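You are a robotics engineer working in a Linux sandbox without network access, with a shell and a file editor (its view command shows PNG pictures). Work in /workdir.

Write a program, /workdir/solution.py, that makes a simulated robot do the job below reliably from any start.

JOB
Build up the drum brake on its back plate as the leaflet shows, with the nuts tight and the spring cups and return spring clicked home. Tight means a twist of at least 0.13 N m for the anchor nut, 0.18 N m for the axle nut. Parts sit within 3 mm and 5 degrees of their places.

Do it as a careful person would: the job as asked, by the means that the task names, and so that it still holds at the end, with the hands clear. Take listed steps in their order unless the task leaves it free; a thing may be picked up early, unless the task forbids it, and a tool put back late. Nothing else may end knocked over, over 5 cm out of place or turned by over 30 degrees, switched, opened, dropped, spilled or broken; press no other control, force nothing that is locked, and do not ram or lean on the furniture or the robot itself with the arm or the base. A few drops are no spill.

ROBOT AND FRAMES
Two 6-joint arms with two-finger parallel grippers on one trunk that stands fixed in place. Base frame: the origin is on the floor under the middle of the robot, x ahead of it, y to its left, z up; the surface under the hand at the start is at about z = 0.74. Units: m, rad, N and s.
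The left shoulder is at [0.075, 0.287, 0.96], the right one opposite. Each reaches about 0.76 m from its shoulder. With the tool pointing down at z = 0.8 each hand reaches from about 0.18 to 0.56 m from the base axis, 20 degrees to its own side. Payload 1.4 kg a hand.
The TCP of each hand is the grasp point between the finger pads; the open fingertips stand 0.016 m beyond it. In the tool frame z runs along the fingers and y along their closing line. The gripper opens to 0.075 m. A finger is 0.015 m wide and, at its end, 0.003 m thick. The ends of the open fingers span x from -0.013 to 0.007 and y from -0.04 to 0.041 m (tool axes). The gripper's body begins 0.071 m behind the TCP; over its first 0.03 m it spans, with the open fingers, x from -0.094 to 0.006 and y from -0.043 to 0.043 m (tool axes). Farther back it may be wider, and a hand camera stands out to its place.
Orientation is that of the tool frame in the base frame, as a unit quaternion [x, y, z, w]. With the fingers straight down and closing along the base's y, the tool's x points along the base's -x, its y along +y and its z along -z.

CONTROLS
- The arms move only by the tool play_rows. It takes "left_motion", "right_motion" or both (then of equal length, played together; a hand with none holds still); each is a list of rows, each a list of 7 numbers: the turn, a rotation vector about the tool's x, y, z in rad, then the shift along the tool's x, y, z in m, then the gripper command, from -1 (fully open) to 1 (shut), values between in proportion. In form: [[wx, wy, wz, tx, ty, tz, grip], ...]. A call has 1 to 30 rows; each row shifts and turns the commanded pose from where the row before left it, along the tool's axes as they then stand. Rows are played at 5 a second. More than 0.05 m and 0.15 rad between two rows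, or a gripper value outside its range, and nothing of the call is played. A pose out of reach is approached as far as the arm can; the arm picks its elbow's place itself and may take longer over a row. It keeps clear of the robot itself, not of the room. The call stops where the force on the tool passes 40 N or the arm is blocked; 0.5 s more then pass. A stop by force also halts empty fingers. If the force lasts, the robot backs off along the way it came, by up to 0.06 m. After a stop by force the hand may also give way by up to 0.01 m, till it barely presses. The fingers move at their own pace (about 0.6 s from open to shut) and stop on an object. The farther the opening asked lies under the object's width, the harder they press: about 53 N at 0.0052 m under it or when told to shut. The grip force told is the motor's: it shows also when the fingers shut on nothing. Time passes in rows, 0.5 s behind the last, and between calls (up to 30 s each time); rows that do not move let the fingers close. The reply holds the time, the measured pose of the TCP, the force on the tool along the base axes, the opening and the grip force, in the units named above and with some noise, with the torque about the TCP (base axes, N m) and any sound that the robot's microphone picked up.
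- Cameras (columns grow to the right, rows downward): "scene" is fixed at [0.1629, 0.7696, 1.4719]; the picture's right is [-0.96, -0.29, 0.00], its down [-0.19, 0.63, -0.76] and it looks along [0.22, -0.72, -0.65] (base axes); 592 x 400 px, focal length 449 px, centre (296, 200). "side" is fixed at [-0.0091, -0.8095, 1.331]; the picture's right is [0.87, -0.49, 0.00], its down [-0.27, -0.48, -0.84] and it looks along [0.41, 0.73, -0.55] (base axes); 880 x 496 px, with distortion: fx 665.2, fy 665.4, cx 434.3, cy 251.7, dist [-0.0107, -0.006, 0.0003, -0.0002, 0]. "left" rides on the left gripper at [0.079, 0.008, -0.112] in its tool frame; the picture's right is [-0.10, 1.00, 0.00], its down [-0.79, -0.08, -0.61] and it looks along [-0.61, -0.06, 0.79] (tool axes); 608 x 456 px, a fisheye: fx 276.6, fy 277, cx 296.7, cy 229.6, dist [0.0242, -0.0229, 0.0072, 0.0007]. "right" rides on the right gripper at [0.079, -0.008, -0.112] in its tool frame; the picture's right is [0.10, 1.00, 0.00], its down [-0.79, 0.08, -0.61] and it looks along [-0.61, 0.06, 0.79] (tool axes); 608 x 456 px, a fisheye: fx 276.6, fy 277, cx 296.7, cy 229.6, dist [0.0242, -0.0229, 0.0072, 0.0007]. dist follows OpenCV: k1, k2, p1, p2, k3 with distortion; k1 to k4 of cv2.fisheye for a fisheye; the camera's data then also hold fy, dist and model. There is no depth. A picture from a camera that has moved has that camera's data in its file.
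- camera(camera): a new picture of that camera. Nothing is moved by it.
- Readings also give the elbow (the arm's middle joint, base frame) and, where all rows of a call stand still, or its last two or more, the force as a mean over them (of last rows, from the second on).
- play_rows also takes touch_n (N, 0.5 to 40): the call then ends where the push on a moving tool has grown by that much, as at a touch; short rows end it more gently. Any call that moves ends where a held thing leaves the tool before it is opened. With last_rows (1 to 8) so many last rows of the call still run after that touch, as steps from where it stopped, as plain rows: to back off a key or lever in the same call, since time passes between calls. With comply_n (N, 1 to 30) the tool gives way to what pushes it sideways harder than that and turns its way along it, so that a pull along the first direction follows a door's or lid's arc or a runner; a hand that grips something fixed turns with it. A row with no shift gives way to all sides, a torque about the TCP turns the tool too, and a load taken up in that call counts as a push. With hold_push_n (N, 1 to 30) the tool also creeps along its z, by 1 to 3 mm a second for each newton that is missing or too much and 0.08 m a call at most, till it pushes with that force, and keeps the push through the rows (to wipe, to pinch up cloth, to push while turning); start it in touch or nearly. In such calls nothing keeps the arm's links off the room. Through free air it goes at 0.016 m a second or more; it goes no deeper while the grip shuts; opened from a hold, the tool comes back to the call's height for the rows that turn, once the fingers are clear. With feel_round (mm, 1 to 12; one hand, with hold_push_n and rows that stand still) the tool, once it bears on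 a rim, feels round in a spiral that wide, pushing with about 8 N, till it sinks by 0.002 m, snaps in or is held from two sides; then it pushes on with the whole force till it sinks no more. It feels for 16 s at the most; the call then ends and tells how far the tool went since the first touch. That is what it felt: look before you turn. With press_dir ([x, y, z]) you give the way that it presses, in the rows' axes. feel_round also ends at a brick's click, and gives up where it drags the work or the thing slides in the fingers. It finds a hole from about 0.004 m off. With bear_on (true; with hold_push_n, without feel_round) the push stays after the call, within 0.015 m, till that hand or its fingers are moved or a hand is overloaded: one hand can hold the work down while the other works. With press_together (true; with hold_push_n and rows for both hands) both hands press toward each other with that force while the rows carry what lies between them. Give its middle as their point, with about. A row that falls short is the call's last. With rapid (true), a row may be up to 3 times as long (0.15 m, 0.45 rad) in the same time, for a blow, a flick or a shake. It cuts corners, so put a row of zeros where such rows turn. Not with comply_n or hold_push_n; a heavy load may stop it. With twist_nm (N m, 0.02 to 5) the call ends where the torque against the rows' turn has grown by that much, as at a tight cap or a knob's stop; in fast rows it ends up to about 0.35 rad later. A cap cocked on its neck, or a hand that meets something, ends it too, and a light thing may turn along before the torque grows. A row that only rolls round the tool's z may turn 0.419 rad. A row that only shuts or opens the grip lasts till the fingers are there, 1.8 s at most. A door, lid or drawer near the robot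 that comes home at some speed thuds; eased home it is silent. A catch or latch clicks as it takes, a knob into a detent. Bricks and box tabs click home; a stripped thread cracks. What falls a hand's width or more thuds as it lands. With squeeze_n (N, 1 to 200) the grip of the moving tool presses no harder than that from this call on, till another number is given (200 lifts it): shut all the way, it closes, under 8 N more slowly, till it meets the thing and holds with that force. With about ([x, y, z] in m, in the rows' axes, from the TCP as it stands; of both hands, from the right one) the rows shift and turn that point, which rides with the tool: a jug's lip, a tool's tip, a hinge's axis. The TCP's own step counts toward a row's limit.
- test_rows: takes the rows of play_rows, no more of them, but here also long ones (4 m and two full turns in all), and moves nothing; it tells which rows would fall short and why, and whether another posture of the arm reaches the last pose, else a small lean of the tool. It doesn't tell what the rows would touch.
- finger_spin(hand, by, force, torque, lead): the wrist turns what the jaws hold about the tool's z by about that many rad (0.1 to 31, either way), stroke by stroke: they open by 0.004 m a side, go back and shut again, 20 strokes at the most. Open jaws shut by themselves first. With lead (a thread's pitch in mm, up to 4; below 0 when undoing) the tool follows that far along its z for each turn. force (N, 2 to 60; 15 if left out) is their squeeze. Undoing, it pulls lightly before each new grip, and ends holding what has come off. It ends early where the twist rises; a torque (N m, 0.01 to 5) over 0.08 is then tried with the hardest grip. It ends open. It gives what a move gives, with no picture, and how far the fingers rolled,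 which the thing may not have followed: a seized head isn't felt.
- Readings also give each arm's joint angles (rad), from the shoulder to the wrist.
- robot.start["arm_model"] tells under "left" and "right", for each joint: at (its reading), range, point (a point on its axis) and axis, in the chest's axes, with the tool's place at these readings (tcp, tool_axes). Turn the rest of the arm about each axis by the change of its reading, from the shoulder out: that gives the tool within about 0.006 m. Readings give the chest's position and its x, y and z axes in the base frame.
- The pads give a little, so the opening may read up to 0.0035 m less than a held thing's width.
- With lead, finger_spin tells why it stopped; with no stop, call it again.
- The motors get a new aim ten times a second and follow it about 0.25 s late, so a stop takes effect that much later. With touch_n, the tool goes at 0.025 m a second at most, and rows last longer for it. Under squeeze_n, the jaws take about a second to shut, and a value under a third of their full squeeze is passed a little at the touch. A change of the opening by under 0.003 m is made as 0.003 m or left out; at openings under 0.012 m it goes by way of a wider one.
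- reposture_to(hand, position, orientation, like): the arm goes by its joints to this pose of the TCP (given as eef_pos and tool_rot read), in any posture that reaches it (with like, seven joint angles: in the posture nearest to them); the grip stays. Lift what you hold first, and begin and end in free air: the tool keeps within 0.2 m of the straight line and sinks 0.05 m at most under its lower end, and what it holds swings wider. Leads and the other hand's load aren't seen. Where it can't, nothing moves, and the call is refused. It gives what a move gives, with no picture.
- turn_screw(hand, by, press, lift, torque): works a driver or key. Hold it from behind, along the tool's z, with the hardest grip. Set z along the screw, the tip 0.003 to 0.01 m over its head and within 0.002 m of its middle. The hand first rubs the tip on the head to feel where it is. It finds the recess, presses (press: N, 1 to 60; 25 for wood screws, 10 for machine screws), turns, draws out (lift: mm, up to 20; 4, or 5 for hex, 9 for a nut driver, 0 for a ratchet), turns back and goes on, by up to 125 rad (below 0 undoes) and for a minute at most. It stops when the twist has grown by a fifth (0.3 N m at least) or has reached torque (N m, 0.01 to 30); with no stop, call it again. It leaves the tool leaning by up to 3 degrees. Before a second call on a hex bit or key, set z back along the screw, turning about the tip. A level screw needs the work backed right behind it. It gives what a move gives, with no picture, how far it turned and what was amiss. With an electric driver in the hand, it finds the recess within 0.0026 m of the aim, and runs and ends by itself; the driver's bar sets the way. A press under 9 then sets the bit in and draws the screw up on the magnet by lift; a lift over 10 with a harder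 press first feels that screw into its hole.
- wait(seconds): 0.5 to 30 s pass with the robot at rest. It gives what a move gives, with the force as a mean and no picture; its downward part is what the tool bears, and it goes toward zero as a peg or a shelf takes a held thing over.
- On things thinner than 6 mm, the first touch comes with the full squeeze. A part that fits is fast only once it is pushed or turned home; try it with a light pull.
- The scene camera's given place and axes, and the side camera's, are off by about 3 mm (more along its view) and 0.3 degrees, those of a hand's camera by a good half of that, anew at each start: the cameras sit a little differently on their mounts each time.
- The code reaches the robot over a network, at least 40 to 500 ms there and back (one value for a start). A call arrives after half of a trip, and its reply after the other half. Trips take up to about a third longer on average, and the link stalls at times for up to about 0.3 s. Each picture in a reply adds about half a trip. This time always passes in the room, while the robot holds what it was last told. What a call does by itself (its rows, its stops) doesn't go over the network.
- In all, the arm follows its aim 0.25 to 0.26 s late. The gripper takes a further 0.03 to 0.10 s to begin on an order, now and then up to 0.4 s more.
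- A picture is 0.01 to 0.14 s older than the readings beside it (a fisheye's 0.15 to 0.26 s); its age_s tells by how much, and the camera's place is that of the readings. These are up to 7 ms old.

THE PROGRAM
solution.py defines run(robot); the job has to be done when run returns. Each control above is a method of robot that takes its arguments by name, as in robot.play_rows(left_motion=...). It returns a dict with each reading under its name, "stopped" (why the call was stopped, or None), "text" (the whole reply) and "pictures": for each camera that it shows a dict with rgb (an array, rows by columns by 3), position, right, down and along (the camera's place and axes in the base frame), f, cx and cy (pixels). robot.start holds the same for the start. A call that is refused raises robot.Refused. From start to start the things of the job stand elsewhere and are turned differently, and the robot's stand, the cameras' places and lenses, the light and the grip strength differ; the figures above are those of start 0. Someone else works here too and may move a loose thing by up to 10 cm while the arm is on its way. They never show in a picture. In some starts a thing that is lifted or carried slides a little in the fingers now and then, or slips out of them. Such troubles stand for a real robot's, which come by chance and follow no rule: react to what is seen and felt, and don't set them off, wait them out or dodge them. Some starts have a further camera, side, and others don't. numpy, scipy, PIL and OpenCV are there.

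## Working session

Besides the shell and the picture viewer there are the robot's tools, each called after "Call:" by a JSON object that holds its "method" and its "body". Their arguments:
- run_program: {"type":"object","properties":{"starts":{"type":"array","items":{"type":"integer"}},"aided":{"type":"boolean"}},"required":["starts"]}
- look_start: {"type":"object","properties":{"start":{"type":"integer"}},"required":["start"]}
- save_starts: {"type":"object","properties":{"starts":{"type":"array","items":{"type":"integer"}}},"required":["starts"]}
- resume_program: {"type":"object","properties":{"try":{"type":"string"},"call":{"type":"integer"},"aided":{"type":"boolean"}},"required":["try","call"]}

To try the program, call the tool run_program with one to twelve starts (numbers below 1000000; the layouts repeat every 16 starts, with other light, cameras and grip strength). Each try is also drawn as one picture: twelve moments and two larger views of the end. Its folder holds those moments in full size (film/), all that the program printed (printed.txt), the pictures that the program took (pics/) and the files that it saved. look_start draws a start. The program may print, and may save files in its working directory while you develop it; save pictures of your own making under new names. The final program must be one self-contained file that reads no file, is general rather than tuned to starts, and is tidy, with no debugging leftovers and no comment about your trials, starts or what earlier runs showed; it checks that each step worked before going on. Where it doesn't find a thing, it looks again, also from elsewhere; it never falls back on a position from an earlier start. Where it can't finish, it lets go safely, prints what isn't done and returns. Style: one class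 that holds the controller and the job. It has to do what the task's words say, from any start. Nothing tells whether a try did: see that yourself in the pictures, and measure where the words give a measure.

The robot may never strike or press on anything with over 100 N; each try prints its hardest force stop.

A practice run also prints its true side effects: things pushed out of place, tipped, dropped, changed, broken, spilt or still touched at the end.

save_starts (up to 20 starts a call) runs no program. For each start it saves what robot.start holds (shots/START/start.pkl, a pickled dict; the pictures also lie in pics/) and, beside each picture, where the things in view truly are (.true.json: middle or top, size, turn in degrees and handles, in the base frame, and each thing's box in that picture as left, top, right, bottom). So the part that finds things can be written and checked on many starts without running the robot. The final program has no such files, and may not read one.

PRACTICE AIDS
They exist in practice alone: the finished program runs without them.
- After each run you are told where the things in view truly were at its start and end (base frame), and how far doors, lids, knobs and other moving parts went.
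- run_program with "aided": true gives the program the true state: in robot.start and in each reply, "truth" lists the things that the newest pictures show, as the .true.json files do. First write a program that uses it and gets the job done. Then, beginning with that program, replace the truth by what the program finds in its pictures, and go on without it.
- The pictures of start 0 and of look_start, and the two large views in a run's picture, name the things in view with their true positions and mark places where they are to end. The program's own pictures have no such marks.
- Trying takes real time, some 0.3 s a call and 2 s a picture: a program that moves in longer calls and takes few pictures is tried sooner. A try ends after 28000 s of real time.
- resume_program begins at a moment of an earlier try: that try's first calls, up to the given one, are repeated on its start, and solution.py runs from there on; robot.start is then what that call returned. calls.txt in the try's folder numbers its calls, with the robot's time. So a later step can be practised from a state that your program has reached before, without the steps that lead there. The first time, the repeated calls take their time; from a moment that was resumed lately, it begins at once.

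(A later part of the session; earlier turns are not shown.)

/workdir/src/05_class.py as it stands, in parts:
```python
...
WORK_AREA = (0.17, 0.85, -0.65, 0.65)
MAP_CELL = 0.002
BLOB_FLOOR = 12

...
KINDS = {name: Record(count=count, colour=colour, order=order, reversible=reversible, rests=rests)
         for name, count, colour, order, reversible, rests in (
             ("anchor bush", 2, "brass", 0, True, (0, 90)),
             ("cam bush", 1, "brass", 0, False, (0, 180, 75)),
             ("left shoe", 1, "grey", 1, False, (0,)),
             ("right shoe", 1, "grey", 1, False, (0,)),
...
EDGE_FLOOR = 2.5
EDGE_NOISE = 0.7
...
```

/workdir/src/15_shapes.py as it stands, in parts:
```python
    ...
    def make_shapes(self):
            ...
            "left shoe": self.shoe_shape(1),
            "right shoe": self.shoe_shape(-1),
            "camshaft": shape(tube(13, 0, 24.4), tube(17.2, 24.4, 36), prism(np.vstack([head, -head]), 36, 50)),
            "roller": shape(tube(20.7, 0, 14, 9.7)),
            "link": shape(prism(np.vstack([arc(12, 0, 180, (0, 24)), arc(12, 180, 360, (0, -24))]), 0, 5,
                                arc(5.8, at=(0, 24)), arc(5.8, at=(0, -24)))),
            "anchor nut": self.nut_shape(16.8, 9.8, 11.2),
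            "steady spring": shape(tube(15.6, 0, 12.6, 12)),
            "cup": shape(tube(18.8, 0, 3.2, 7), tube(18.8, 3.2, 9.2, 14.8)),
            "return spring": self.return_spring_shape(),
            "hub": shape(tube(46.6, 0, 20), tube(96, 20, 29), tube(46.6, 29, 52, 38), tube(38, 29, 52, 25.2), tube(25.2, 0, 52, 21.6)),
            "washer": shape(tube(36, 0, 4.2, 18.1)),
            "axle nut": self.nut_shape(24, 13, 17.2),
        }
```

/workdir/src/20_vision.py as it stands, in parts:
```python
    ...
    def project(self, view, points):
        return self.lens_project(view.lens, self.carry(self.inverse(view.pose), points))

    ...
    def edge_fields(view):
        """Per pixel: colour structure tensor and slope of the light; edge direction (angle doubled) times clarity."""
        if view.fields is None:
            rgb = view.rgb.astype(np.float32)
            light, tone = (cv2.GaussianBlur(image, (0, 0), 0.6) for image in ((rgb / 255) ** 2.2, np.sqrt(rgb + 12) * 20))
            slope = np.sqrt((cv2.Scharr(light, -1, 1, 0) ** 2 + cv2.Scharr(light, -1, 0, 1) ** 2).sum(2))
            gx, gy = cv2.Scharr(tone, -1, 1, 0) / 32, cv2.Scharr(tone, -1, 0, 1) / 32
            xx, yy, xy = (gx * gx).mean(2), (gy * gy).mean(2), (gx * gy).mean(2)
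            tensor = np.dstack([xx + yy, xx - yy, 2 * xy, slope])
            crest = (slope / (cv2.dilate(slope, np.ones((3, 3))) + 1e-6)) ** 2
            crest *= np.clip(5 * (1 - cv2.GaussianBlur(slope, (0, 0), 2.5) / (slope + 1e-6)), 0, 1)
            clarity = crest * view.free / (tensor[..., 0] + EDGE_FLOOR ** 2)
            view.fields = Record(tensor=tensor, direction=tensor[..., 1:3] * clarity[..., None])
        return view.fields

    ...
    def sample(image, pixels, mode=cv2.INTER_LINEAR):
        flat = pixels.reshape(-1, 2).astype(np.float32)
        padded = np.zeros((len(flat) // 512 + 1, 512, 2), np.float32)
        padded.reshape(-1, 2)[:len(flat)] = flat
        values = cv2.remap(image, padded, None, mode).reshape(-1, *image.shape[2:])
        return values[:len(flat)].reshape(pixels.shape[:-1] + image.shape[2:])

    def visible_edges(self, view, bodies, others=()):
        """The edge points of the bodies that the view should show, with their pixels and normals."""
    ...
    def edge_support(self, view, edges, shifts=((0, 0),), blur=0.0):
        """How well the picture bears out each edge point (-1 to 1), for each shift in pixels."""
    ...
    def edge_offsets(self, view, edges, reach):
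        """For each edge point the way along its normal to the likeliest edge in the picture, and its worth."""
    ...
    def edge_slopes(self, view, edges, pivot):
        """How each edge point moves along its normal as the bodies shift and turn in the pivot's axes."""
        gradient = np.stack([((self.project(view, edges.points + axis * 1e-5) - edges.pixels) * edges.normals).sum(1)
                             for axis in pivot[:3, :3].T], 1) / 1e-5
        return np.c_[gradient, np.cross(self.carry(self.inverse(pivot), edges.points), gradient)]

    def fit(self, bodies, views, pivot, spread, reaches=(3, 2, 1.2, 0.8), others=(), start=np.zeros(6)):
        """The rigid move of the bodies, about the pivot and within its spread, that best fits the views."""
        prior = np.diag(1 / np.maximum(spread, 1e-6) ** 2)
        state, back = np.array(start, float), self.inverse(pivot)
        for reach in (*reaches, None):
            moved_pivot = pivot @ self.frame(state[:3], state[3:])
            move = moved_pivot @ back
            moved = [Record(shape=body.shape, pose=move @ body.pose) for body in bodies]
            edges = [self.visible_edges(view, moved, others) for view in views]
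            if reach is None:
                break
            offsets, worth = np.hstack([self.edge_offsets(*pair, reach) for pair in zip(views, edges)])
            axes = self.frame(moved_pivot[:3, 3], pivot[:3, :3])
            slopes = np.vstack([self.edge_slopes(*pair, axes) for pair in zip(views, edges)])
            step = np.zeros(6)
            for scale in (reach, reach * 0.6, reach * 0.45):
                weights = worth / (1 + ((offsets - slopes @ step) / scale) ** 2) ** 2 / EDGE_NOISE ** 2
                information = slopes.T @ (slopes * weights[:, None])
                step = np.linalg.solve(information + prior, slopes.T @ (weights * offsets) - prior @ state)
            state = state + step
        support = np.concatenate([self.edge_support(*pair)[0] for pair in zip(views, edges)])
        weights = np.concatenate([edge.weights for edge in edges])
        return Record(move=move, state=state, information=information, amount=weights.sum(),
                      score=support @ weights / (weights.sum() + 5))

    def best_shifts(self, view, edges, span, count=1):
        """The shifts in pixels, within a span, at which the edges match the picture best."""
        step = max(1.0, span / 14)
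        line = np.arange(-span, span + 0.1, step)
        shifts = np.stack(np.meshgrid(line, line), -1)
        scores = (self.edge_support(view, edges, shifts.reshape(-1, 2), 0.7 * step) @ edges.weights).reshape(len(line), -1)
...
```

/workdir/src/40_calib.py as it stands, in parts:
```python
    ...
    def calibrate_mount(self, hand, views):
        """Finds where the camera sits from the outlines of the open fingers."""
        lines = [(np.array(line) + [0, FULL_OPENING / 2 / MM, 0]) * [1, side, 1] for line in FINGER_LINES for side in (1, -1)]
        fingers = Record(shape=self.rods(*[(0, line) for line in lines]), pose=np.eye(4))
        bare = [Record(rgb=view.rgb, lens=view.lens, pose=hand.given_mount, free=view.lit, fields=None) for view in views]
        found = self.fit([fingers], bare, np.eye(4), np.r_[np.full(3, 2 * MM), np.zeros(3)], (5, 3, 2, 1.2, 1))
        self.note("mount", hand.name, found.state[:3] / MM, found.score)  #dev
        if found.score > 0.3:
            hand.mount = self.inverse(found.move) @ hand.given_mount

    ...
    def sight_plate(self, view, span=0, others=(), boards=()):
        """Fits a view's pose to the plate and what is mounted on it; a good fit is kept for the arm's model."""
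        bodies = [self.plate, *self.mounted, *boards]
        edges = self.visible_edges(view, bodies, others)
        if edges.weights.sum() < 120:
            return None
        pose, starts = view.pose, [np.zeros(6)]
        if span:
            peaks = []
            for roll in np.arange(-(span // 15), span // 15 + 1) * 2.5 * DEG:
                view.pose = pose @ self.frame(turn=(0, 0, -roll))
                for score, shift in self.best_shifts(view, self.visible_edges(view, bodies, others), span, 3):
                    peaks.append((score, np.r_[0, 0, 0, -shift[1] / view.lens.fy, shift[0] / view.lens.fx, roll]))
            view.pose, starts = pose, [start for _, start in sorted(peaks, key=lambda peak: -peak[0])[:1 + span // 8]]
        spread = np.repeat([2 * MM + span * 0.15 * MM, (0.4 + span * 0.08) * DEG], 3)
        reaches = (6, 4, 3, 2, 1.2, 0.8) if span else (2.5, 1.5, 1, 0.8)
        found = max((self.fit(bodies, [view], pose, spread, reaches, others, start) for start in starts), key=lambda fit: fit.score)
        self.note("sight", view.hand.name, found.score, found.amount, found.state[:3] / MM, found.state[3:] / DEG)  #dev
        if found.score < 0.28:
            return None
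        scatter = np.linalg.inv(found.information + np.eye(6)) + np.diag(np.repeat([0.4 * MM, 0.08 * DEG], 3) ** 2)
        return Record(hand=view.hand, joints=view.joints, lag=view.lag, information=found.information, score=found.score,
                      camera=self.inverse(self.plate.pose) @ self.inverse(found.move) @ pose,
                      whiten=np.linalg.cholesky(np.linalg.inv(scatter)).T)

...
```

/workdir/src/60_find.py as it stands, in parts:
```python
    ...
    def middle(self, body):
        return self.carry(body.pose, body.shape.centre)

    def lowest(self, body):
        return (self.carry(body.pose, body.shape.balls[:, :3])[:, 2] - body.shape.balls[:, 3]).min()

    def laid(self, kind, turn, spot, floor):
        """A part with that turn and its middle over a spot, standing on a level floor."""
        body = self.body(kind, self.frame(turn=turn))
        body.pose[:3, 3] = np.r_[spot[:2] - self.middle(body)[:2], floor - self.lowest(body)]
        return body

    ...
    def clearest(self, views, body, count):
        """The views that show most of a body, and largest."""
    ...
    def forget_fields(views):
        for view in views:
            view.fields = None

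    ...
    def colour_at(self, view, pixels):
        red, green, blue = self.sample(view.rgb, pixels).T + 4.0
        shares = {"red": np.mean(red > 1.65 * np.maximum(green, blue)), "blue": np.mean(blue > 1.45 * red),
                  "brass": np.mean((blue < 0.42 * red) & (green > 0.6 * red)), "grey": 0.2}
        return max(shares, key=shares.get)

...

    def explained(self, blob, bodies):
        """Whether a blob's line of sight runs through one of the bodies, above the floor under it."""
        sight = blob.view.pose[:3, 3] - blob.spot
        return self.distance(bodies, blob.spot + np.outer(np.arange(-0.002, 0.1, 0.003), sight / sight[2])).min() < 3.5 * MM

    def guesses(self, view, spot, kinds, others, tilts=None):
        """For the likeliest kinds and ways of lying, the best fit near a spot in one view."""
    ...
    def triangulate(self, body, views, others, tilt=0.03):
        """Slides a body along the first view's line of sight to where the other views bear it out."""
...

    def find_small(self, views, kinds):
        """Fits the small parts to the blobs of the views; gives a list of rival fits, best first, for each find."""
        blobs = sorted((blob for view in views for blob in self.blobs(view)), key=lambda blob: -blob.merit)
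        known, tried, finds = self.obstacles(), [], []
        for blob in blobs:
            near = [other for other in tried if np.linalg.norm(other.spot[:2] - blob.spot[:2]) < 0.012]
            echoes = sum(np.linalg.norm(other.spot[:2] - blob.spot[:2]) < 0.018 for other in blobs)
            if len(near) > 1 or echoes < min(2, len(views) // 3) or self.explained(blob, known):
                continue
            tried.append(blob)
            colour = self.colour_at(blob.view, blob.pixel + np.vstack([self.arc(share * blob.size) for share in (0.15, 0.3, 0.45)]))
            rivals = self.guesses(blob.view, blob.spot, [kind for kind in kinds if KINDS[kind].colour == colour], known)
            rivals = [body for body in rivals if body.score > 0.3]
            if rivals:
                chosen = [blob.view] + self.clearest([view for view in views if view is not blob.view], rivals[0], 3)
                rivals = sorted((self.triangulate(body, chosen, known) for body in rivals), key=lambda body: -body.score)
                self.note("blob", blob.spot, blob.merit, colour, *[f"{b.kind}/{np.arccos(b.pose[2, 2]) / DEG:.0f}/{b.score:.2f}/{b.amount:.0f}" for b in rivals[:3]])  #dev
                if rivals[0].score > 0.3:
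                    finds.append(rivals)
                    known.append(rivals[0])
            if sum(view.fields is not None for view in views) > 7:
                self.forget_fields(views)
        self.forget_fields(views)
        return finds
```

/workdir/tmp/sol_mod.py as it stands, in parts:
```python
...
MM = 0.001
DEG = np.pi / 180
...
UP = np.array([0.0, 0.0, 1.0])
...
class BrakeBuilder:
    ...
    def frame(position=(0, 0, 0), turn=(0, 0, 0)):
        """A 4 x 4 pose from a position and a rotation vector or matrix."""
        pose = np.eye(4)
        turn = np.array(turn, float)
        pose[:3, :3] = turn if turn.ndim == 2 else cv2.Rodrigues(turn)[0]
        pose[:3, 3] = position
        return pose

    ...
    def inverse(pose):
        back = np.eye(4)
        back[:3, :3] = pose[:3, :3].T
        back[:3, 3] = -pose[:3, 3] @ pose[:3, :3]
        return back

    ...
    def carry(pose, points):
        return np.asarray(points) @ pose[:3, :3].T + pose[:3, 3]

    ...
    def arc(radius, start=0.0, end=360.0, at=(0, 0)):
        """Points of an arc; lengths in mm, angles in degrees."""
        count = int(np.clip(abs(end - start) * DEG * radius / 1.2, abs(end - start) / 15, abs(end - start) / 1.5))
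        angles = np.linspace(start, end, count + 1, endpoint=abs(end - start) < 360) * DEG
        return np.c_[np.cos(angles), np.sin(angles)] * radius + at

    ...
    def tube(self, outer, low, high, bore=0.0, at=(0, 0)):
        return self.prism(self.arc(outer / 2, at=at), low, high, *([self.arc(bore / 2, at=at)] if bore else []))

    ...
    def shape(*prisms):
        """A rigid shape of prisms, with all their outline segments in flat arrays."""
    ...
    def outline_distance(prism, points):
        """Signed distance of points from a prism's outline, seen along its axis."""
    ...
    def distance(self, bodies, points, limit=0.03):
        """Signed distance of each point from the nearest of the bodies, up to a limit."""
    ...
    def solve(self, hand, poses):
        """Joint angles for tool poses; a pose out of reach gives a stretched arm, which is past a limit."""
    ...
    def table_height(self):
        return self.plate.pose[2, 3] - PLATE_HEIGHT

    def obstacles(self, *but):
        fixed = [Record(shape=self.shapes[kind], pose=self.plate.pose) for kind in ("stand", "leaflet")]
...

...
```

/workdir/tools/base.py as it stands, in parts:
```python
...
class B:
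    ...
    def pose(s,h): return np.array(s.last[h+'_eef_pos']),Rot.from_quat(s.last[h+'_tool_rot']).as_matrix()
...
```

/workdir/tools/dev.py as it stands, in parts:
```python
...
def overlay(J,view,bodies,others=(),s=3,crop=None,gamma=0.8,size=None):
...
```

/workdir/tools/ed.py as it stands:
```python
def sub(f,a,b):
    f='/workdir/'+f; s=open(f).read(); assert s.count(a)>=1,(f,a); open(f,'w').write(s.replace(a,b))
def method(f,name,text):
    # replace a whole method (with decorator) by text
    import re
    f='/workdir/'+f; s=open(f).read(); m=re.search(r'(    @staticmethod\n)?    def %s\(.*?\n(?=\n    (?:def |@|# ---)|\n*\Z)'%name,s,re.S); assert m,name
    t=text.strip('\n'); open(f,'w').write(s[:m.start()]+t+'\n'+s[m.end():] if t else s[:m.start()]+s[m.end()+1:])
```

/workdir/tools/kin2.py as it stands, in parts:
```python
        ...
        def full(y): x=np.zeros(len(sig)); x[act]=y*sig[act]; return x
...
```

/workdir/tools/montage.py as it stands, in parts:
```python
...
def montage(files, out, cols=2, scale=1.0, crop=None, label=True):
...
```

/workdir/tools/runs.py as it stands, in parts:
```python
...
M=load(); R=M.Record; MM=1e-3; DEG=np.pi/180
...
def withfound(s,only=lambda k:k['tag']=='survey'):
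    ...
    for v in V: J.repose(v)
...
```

View /workdir/tmp/m.png

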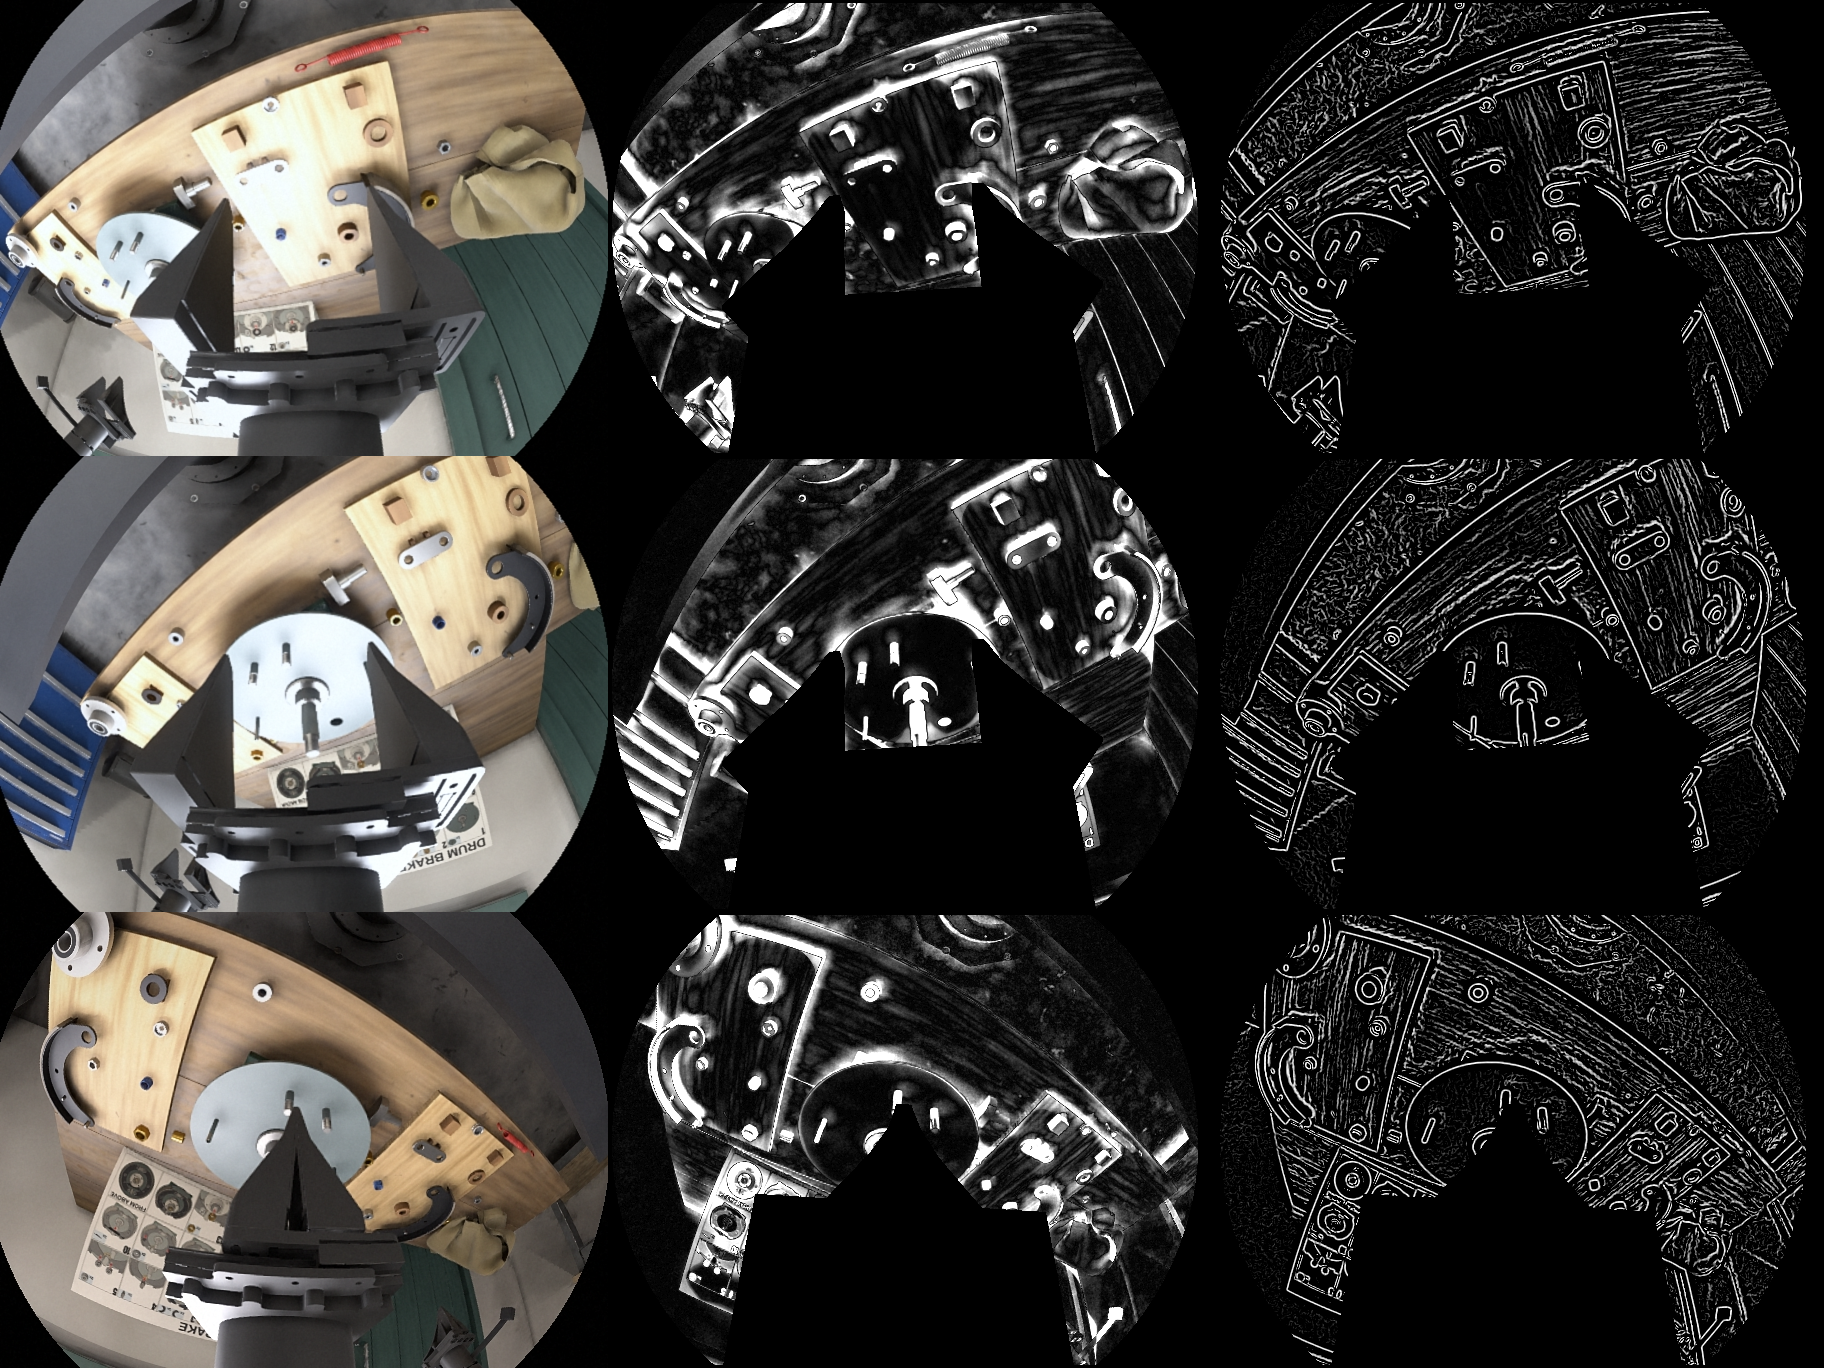

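```bash
cd /workdir; export OMP_NUM_THREADS=1 OPENBLAS_NUM_THREADS=1
python - <<'E'
import sys; sys.path.insert(0,'tools')
from ed import *
sub('src/20_vision.py',"clarity = crest * view.free / (tensor[..., 0] + EDGE_FLOOR ** 2)","clarity = crest * view.free / (tensor[..., 0] + GRAIN_FLOOR ** 2)")
sub('src/05_class.py',"EDGE_NOISE","GRAIN_FLOOR = 5.0\nEDGE_NOISE")
f='src/60_find.py'
method(f,'blobs','''
    def blobs(self, views, known):
        """Places where something small, and not yet known, stands out from its ground; the plainest first."""
        x0, x1, y0, y1 = WORK_AREA
        grid = np.stack(np.meshgrid(np.arange(x0, x1, MAP_CELL), np.arange(y0, y1, MAP_CELL), [0.0], indexing="ij"), -1)[:, :, 0]
        grid[..., 2] = self.floor_under(grid, [self.plate, *self.boards, *self.mounted]) + 7 * MM
        total, cover = np.zeros(grid.shape[:2]), np.zeros(grid.shape[:2])
        for view in views:
            eye = view.pose[:3, 3]
            cosine = (eye - grid)[..., 2] / np.linalg.norm(eye - grid, axis=-1)
            seen = cosine > 0.62
            pixels = self.project(view, grid[seen])
            size = int(0.024 * view.lens.fx / (eye[2] - self.table_height())) * 2 + 1
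            red, green, blue = np.moveaxis(np.log(cv2.GaussianBlur(view.rgb, (0, 0), 0.8) + 10.0), -1, 0)
            tint, light = (np.clip(image, 0, 255).astype(np.uint8) for image in ((blue - red) * 80 + 160, green * 70 - 150))
            odd = np.maximum(np.abs(tint - cv2.medianBlur(tint, size).astype(np.float32)) - 5,
                             0.6 * (light - cv2.medianBlur(light, size).astype(np.float32)) - 10)
            weight = np.zeros(seen.shape)
            weight[seen] = self.sample(view.free & (1 - self.silhouettes(view, known)), pixels, cv2.INTER_NEAREST)
            weight *= cosine ** 5 / (eye[2] - self.table_height()) ** 2
            total[seen] += weight[seen] * self.sample(np.clip(odd / 20, 0, 1), pixels)
            cover += weight
        odd = cv2.GaussianBlur(total / (cover + 0.5), (0, 0), 2.2)
        odd -= cv2.GaussianBlur(odd, (0, 0), 5) * 0.7
        self.odd = odd  #dev
        peaks = (odd >= cv2.dilate(odd, np.ones((7, 7)))) & (odd > BLOB_FLOOR)
        order = np.argsort(-odd[peaks])
        return list(zip(odd[peaks][order], grid[peaks][order]))

    def floor_under(self, points, bodies):
        """The height of the table, or of the broad level faces of the bodies, under each point."""
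        floor = np.full(points.shape[:-1], self.table_height())
        for body in bodies:
            prism = body.shape.prisms[0] if body.shape.prisms else None
            if prism and prism.radius > 0.06:
                over = self.outline_distance(prism, self.carry(self.inverse(body.pose), points * [1, 1, 0] + UP * body.pose[2, 3])) < 0
                floor[over] = np.maximum(floor[over], body.pose[2, 3] + prism.high)
        return floor

    def silhouettes(self, view, bodies):
        """A mask of the bodies in a view, with a thin margin; of the broad faces that things may lie on, only their rims."""
        mask = np.zeros_like(view.free)
        for body in bodies:
            broad = body.shape.prisms and body.shape.prisms[0].radius > 0.06 and not any(body is other for other in self.loose)
            walls = np.stack([np.c_[ends, body.shape.spans[:, level]] for ends, level in (
                (body.shape.ends, 0), (body.shape.ends, 1), (body.shape.ends[body.shape.follows], 1),
                (body.shape.ends[body.shape.follows], 0))], 1) if body.shape.prisms else np.zeros((0, 4, 3))
            for wall in self.project(view, self.carry(body.pose, walls)).round().astype(np.int32):
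                cv2.fillConvexPoly(mask, wall, 1)
            for prism in body.shape.prisms[1 if broad else 0:]:
                top = self.carry(body.pose, np.c_[prism.loops[0], np.full(len(prism.loops[0]), prism.high)])
                cv2.fillPoly(mask, [self.project(view, top).round().astype(np.int32)], 1)
            for ball in () if body.shape.prisms else body.shape.balls:
                centre = self.carry(body.pose, ball[:3])
                cv2.circle(mask, self.project(view, centre).round().astype(int), int(ball[3] * view.lens.fx / np.linalg.norm(centre - view.pose[:3, 3]) + 1), 1, -1)
        return cv2.dilate(mask, np.ones((5, 5)))
''')
method(f,'explained','')
E
cat > tmp/t19.py <<'E'
import sys,time; sys.path.insert(0,'/workdir/tools')
from runs import *
ims=[]; M.BLOB_FLOOR=.04
for s in (2,4,7,9,12,13):
    J,V,T=withfound(s); t=time.time(); bl=J.blobs(V[:18],[J.plate,*J.boards,*J.loose]); t=time.time()-t
    im=cv2.cvtColor(np.clip(J.odd*600,0,255).astype(np.uint8),cv2.COLOR_GRAY2BGR); im=cv2.resize(im,None,fx=1.4,fy=1.4); rk=[]
    for x in T:
        if max(x['size'])>.06: continue
        c=np.array(x['centre']); cv2.circle(im,(int((c[1]+.65)*700),int((c[0]-.17)*700)),16,(0,255,0),1)
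        d=[np.linalg.norm((p-c)[:2]) for _,p in bl]; i=[i for i in range(len(d)) if d[i]<.026]; rk.append((i[0],x['name'][-6:],round(float(bl[i[0]][0]),2)) if i else (999,x['name'],0))
    print(s,round(t,1),len(bl),sorted(rk)[-6:]); ims.append(im[::-1,::-1].copy())
montage(ims,'tmp/m.png',2)
E
python tmp/t19.py
```

```text
2 0.6 137 [(11, 'r bush', 0.47), (12, 'or nut', 0.47), (17, 'ng cup', 0.43), (20, 'mshaft', 0.33), (24, 'washer', 0.32), (29, 'ng cup', 0.24)]
4 0.6 131 [(7, 'roller', 0.57), (9, 'm bush', 0.53), (11, 'or nut', 0.5), (12, 'washer', 0.49), (19, 'ng cup', 0.35), (21, 'mshaft', 0.27)]
7 0.6 104 [(6, 'roller', 0.59), (8, 'ng cup', 0.56), (10, 'm bush', 0.5), (17, 'washer', 0.42), (27, 'r bush', 0.3), (34, 'mshaft', 0.23)]
9 0.6 116 [(7, 'ng cup', 0.57), (9, 'm bush', 0.51), (11, 'roller', 0.51), (12, 'r bush', 0.5), (15, 'washer', 0.46), (999, 'brake camshaft', 0)]
12 0.6 113 [(7, 'roller', 0.53), (9, 'm bush', 0.51), (15, 'washer', 0.45), (16, 'or nut', 0.44), (25, 'mshaft', 0.34), (26, 'r bush', 0.33)]
13 0.6 116 [(8, 'm bush', 0.53), (9, 'or nut', 0.51), (13, 'washer', 0.46), (17, 'r bush', 0.34), (24, 'mshaft', 0.23), (999, 'cam roller', 0)]
```

View /workdir/tmp/m.png

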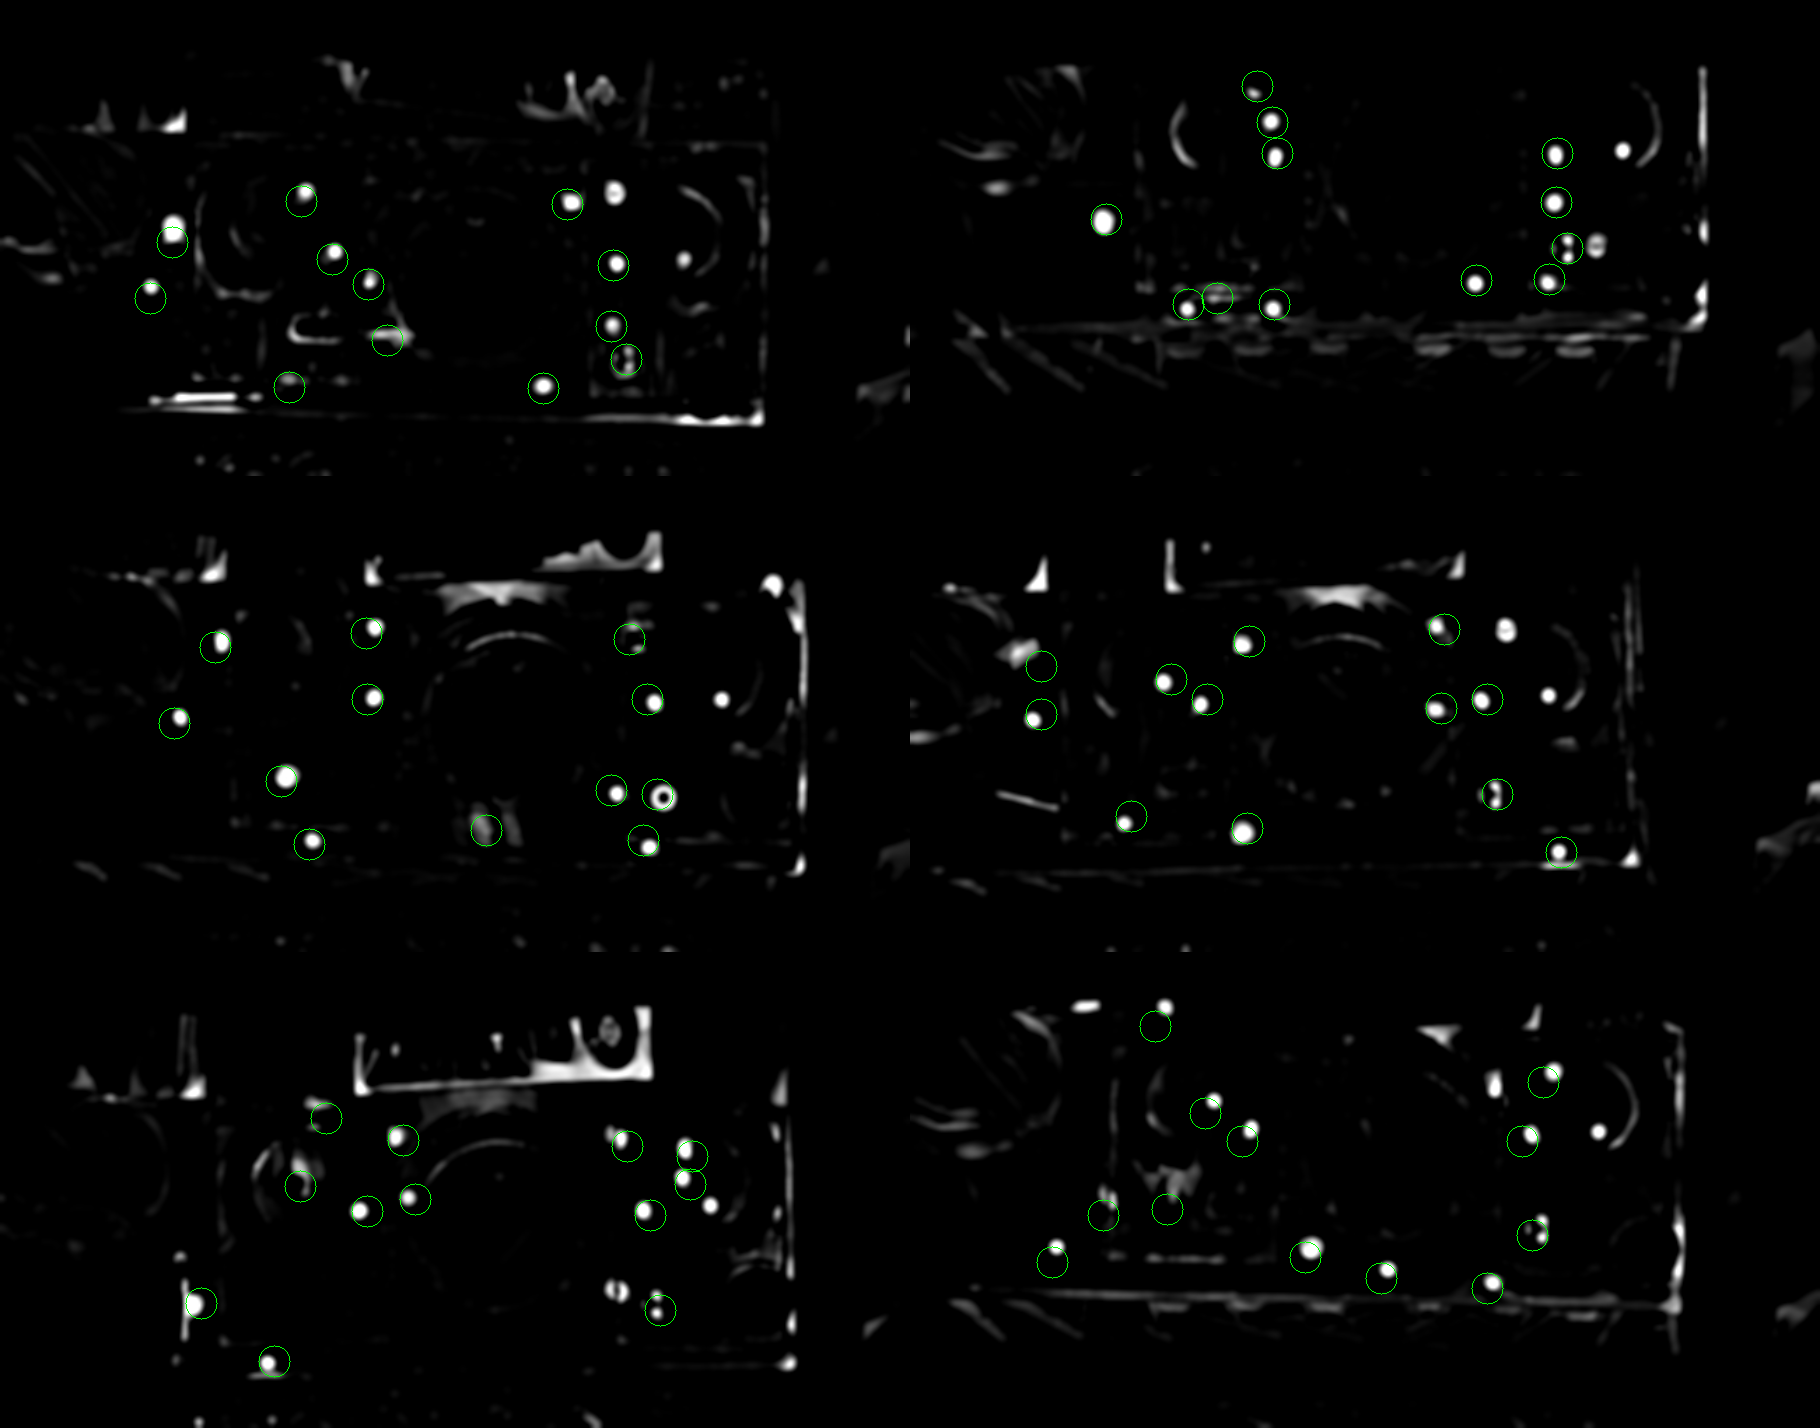

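```bash
cd /workdir; export OMP_NUM_THREADS=1 OPENBLAS_NUM_THREADS=1
python - <<'E'
import sys; sys.path.insert(0,'tools')
from ed import *
method('src/20_vision.py','fit','''
    def fit(self, bodies, views, pivot, spread, reaches=(3, 2, 1.2, 0.8), others=(), start=np.zeros(6)):
        """The rigid move of the bodies, about the pivot and within its spread, that best fits the views.

        Its score is the mean support of the edges, averaged with that in the direction where it is poorest."""
        prior = np.diag(1 / np.maximum(spread, 1e-6) ** 2)
        state, back = np.array(start, float), self.inverse(pivot)
        for reach in (*reaches, None):
            moved_pivot = pivot @ self.frame(state[:3], state[3:])
            move = moved_pivot @ back
            moved = [Record(shape=body.shape, pose=move @ body.pose) for body in bodies]
            edges = [self.visible_edges(view, moved, others) for view in views]
            axes = self.frame(moved_pivot[:3, 3], pivot[:3, :3])
            slopes = np.vstack([self.edge_slopes(*pair, axes) for pair in zip(views, edges)])
            if reach is None:
                break
            offsets, worth = np.hstack([self.edge_offsets(*pair, reach) for pair in zip(views, edges)])
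            step = np.zeros(6)
            for scale in (reach, reach * 0.6, reach * 0.45):
                weights = worth / (1 + ((offsets - slopes @ step) / scale) ** 2) ** 2 / EDGE_NOISE ** 2
                information = slopes.T @ (slopes * weights[:, None])
                step = np.linalg.solve(information + prior, slopes.T @ (weights * offsets) - prior @ state)
            state = state + step
        support = np.concatenate([self.edge_support(*pair)[0] for pair in zip(views, edges)])
        weights = np.concatenate([edge.weights for edge in edges])
        bearings = np.arctan2(slopes[:, 1], slopes[:, 0]) - np.arange(0, np.pi, np.pi / 6)[:, None]
        facing = weights * np.cos(bearings) ** 4
        score = (support @ weights / (weights.sum() + 8) + (facing @ support / (facing.sum(1) + 3)).min()) / 2
        return Record(move=move, state=state, information=information, amount=weights.sum(), score=score)
''')
f='src/60_find.py'
method(f,'silhouettes','''
    def silhouettes(self, view, bodies):
        """A mask of the bodies in a view, with a thin margin, but without the broad faces that things may lie on."""
        mask = np.zeros_like(view.free)
        for body in bodies:
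            loose = any(body is other for other in self.loose)
            patches = [] if body.shape.prisms else [ball[:3] + ball[3] * np.vstack([np.eye(3), -np.eye(3)]) for ball in body.shape.balls]
            for prism in body.shape.prisms:
                if loose or prism.radius < 0.06:
                    low, high = (np.c_[prism.loops[0], np.full(len(prism.loops[0]), level)] for level in (prism.low, prism.high))
                    patches += [high, *np.stack([low, high, np.roll(high, 1, 0), np.roll(low, 1, 0)], 1)]
            if patches:
                pixels = self.project(view, self.carry(body.pose, np.vstack(patches))).round().astype(np.int32)
                for patch in np.split(pixels, np.cumsum([len(patch) for patch in patches])[:-1]):
                    cv2.fillPoly(mask, [patch if body.shape.prisms else cv2.convexHull(patch)], 1)
        return cv2.dilate(mask, np.ones((5, 5)))
''')
method(f,'find_small','''
    def find_small(self, views, spot, kinds, tilts=None):
        """Rival fits of small parts near a spot, best first."""
        probe = self.laid("cup", np.eye(3), spot, spot[2] - 7 * MM)
        chosen, known = self.clearest(views, probe, 4), self.obstacles()
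        if not chosen:
            return []
        rings = np.vstack([self.arc(radius) for radius in (2.5, 5, 7.5)]) * MM
        colour = self.colour_at(chosen[0], self.project(chosen[0], spot + np.c_[rings, np.zeros(len(rings))]))
        rivals = self.guesses(chosen[0], spot, [kind for kind in kinds if KINDS[kind].colour == colour], known, tilts)
        rivals = [self.triangulate(body, chosen, known) for body in rivals if body.score > 0.12]
        return sorted(rivals, key=lambda body: -body.score)
''')
sub('src/15_shapes.py','"cup": shape(tube(18.8, 0, 3.2, 7), tube(18.8, 3.2, 9.2, 14.8))','"cup": shape(tube(18.8, 0, 9.2, 14.8), tube(17.5, -0.3, 3.2, 7))')
sub('src/05_class.py','BLOB_FLOOR = 12','BLOB_FLOOR = 0.15')
sub('src/40_calib.py','found.score < 0.28','found.score < 0.2')
sub('src/40_calib.py','found.score > 0.3','found.score > 0.2')
E
cat > tmp/t16.py <<'E'
import sys,time; sys.path.insert(0,'/workdir/tools')
from runs import *
for s in map(int,sys.argv[1:]):
    J,V,T=withfound(s); t=time.time(); print('=====',s); out=[]
    off=np.median([J.middle(b)-[x for x in T if b.kind.split()[0] in x['name'] and b.kind.split()[-1] in x['name']][0]['centre'] for b in J.loose if b.kind!='return spring'],axis=0)
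    for st,spot in J.blobs(V[:18],[J.plate,*J.boards,*J.loose])[:45]:
        if J.distance(J.loose,spot[None])[0]<.005: continue
        r=J.find_small(V,spot,[k for k in M.KINDS if k not in M.LARGE])
        if sum(v.fields is not None for v in V)>9: J.forget_fields(V)
        x=min(T,key=lambda x:np.linalg.norm((spot-off-x['centre'])[:2])); d=np.linalg.norm((spot-off-x['centre'])[:2])
        if d<.02 or r and r[0].score>.15: print('%.2f'%st,(x['name'][-9:]+' %d'%x['tilt'] if d<.02 else '--%s'%(spot/MM).round()).ljust(14),*['%s/%.0f/%.2f'%(b.kind,np.arccos(b.pose[2,2])/DEG,b.score) for b in r[:3]],'z%.0f'%((J.lowest(r[0])-J.table_height())/MM) if r else '')
        if r and r[0].score>.25: J.loose.append(r[0])
    print(time.time()-t)
E
python tmp/t16.py 2 7 12
```

```text
===== 2
0.62 dy spring 0    steady spring/1/0.41 steady spring/90/0.34 z15
0.59 dy spring 0    steady spring/0/0.40 steady spring/90/0.29 z14
0.59 chor bush 90   anchor bush/90/0.17 cam bush/72/0.13 cam bush/1/0.10 z3
0.59 am roller 0    roller/1/0.51 cup/180/0.28 anchor nut/0/0.22 z1
0.52 --[ 248. -384.  744.] cup/86/0.18 z15
0.51 am roller 0    roller/0/0.49 cup/178/0.30 anchor nut/0/0.21 z13
0.51  cam bush 0    cam bush/1/0.47 axle nut/1/0.29 anchor bush/2/0.28 z1
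0.47 --[ 248. -432.  744.] roller/86/0.42 cup/86/0.41 anchor nut/87/0.39 z-15
0.47 nchor nut 0    anchor nut/0/0.52 cup/180/0.41 cup/0/0.28 z0
0.46 --[ 582. -230.  756.] axle nut/1/0.47 anchor bush/0/0.33 cam bush/178/0.32 z14
0.46 --[668. 400. 744.] roller/90/0.19 camshaft/179/0.12 anchor nut/90/0.11 z-12
0.43 pring cup 0    cup/0/0.31 cup/179/0.28 roller/0/0.24 z13
0.41 chor bush 0    anchor bush/1/0.48 axle nut/1/0.21 cam bush/177/0.19 z1
0.39 --[ 478. -330.  756.] anchor nut/0/0.37 cup/179/0.26 cup/1/0.21 z13
0.33  camshaft 86   camshaft/89/0.16 camshaft/0/0.12 anchor nut/86/0.10 z1
0.32 --[368. 228. 756.] roller/91/0.20 camshaft/179/0.09 anchor nut/91/0.09 z-7
0.32 --[264. 326. 744.] cup/85/0.19 anchor nut/86/0.16 z7
0.32 le washer 0    washer/2/0.52 roller/0/0.17 camshaft/179/0.11 z20
0.30 --[276. 426. 744.] cup/86/0.22 anchor nut/87/0.19 z-17
0.28 --[372.  72. 744.] camshaft/89/0.20 roller/90/0.14 cup/89/0.13 z1
0.23 --[ 532. -438.  744.] cup/88/0.17 anchor nut/91/0.14 z-1
0.23 --[486. 366. 756.] camshaft/83/0.16 z-7
0.22 pring cup 0    cup/179/0.31 cup/1/0.29 anchor nut/0/0.17 z11
0.20 --[308. 366. 756.] cup/180/0.16 roller/90/0.11 cup/90/0.10 z3
0.19 --[ 280. -430.  744.] roller/90/0.19 cup/90/0.18 washer/0/0.18 z3
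0.19 --[ 284. -196.  756.] anchor nut/89/0.18 roller/90/0.18 cup/89/0.17 z3
0.19 --[300. 160. 756.] camshaft/86/0.22 camshaft/0/0.06 z-5
0.18 --[536. 368. 756.] cup/89/0.15 anchor nut/91/0.13 z-5
21.886256217956543
===== 7
0.64 dy spring 0    steady spring/0/0.43 steady spring/89/0.32 z14
0.63 dy spring 0    steady spring/0/0.32 steady spring/89/0.31 z15
0.60 pring cup 0    cup/1/0.35 cup/178/0.30 roller/2/0.24 z1
0.60 chor bush 0    anchor bush/1/0.24 cam bush/179/0.15 axle nut/90/0.09 z0
0.60 nchor nut 0    anchor nut/0/0.44 cup/180/0.37 cup/0/0.28 z0
0.59 am roller 0    roller/1/0.50 cup/178/0.26 cup/90/0.24 z13
0.58 am roller 43   roller/0/0.00 cup/180/0.00 cup/0/0.00 z-5
0.58 --[ 530. -382.  759.] anchor nut/0/0.38 cup/179/0.32 cup/0/0.20 z15
0.57 pring cup 0    cup/1/0.37 cup/179/0.35 roller/0/0.25 z-0
0.56 chor bush 0    anchor bush/1/0.46 cam bush/178/0.23 cam bush/1/0.17 z14
0.52 --[ 696. -456.  747.] axle nut/0/0.33 anchor bush/1/0.27 cam bush/180/0.25 z2
0.51 --[ 290. -492.  747.] cup/90/0.26 anchor nut/90/0.26 roller/90/0.24 z-14
0.50  cam bush 0    cam bush/1/0.45 anchor bush/2/0.32 axle nut/1/0.31 z12
0.46 --[702. 118. 747.] cup/91/0.19 anchor nut/91/0.19 washer/0/0.16 z12
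0.42 le washer 0    washer/1/0.39 cup/89/0.17 camshaft/178/0.14 z14
19.985154628753662
===== 12
0.64 dy spring 0    steady spring/1/0.44 steady spring/90/0.24 z14
0.63 dy spring 0    steady spring/0/0.35 steady spring/90/0.22 z14
0.61 pring cup 0    cup/0/0.33 cup/179/0.30 anchor nut/0/0.26 z10
0.60 chor bush 0    anchor bush/0/0.30 cam bush/179/0.14 cam bush/0/0.12 z14
0.59 pring cup 0    cup/0/0.29 roller/1/0.28 cup/179/0.28 z-2
0.57 am roller 0    roller/0/0.45 cup/178/0.28 anchor nut/1/0.25 z14
0.57 chor bush 0    anchor bush/1/0.30 cam bush/179/0.17 cam bush/0/0.14 z12
0.54 --[654. 134. 747.] anchor nut/91/0.24 roller/91/0.23 cup/89/0.22 z12
0.52 --[ 486. -366.  759.] anchor nut/0/0.42 cup/179/0.28 cup/0/0.23 z9
0.52 am roller 90   cup/0/0.18 cup/179/0.18 anchor nut/1/0.16 z12
0.51  cam bush 147  cam bush/0/0.17 axle nut/93/0.17 anchor bush/92/0.10 z-6
0.50  cam bush 147  cam bush/0/0.17 anchor bush/92/0.10 z-6
0.48 --[ 676. -274.  747.] washer/0/0.21 cup/90/0.21 roller/90/0.20 z11
0.46 --[ 356. -236.  759.] axle nut/0/0.36 anchor bush/0/0.28 cam bush/0/0.19 z14
0.45 le washer 0    washer/1/0.33 cup/89/0.11 roller/89/0.11 z21
0.44 nchor nut 180  anchor nut/0/0.55 cup/180/0.49 cup/0/0.31 z2
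0.44 --[ 260. -480.  747.] cup/88/0.21 roller/88/0.20 anchor nut/88/0.20 z-18
0.39 --[ 370. -226.  747.] cam bush/179/0.27 cam bush/0/0.18 z7
0.34 --[540. 222. 759.] camshaft/3/0.27 cup/91/0.09 roller/90/0.08 z8
0.28 --[178. 364. 747.] washer/0/0.16 camshaft/0/0.14 z-1
0.27 --[544. 280. 759.] cup/89/0.23 anchor nut/89/0.14 roller/88/0.08 z-5
0.23 --[664. -90. 747.] washer/0/0.22 camshaft/180/0.12 camshaft/1/0.05 z-10
21.678388833999634
```

```bash
cd /workdir; export OMP_NUM_THREADS=1 OPENBLAS_NUM_THREADS=1
cat > tmp/t20.py <<'E'
import sys,time; sys.path.insert(0,'/workdir/tools')
from runs import *
ims=[]
for s in (2,4,7,9,12,13):
    J,V,T=withfound(s,only=None); big=list(J.loose)
    for v in V:
        if v.tag=='survey' or any(k in v.tag for k in('shoe','hub','link','blue','washer')): continue
        c=J.carry(v.pose@J.inverse(v.hand.mount),[.025,0,.05]); x=min([t for t in T if t['name']==v.tag],key=lambda t:np.linalg.norm(t['centre']-c))
        if x['tilt']==0 and not('cup' in v.tag or 'nut' in v.tag): continue
        bl=[b for b in J.blobs([v],[J.plate,*J.boards,*big]) if np.linalg.norm((b[1]-c)[:2])<.035]
        if not bl: print('no blob',x); continue
        t=time.time(); r=J.find_small([v],bl[0][1],[k for k in M.KINDS if k not in M.LARGE],(0,30,60,120,150,180) if x['tilt'] in(43,147) else None)
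        print(len(ims),'%.2f'%bl[0][0],(x['name'][-9:]+' %d'%x['tilt']).ljust(14),*['%s/%.0f/%.2f/%.0f'%(b.kind,np.arccos(b.pose[2,2])/DEG,b.score,b.amount) for b in r[:3]],'%.1f'%(time.time()-t))
        ims.append(cv2.resize(overlay(J,v,r[:1],s=4,size=80 if 'shaft' not in v.tag else 140),(270,270),interpolation=cv2.INTER_AREA)); v.fields=None
montage(ims,'tmp/m.png',7)
E
python tmp/t20.py
```

```text
0 0.37 pring cup 0    0.5Traceback (most recent call last):
  File "/workdir/tmp/t20.py", line 14, in <module>
    ims.append(cv2.resize(overlay(J,v,r[:1],s=4,size=80 if 'shaft' not in v.tag else 140),(270,270),interpolation=cv2.INTER_AREA)); v.fields=None
                          ~~~~~~~^^^^^^^^^^^^^^^^^^^^^^^^^^^^^^^^^^^^^^^^^^^^^^^^^^^^^^^^
  File "/workdir/tools/dev.py", line 14, in overlay
    e=J.visible_edges(view,bodies,others)
  File "/workdir/tmp/sol_mod.py", line 396, in visible_edges
    points, directions, twins = (np.concatenate(column) for column in zip(*contours))
    ^^^^^^^^^^^^^^^^^^^^^^^^^
ValueError: not enough values to unpack (expected 3, got 0)
```

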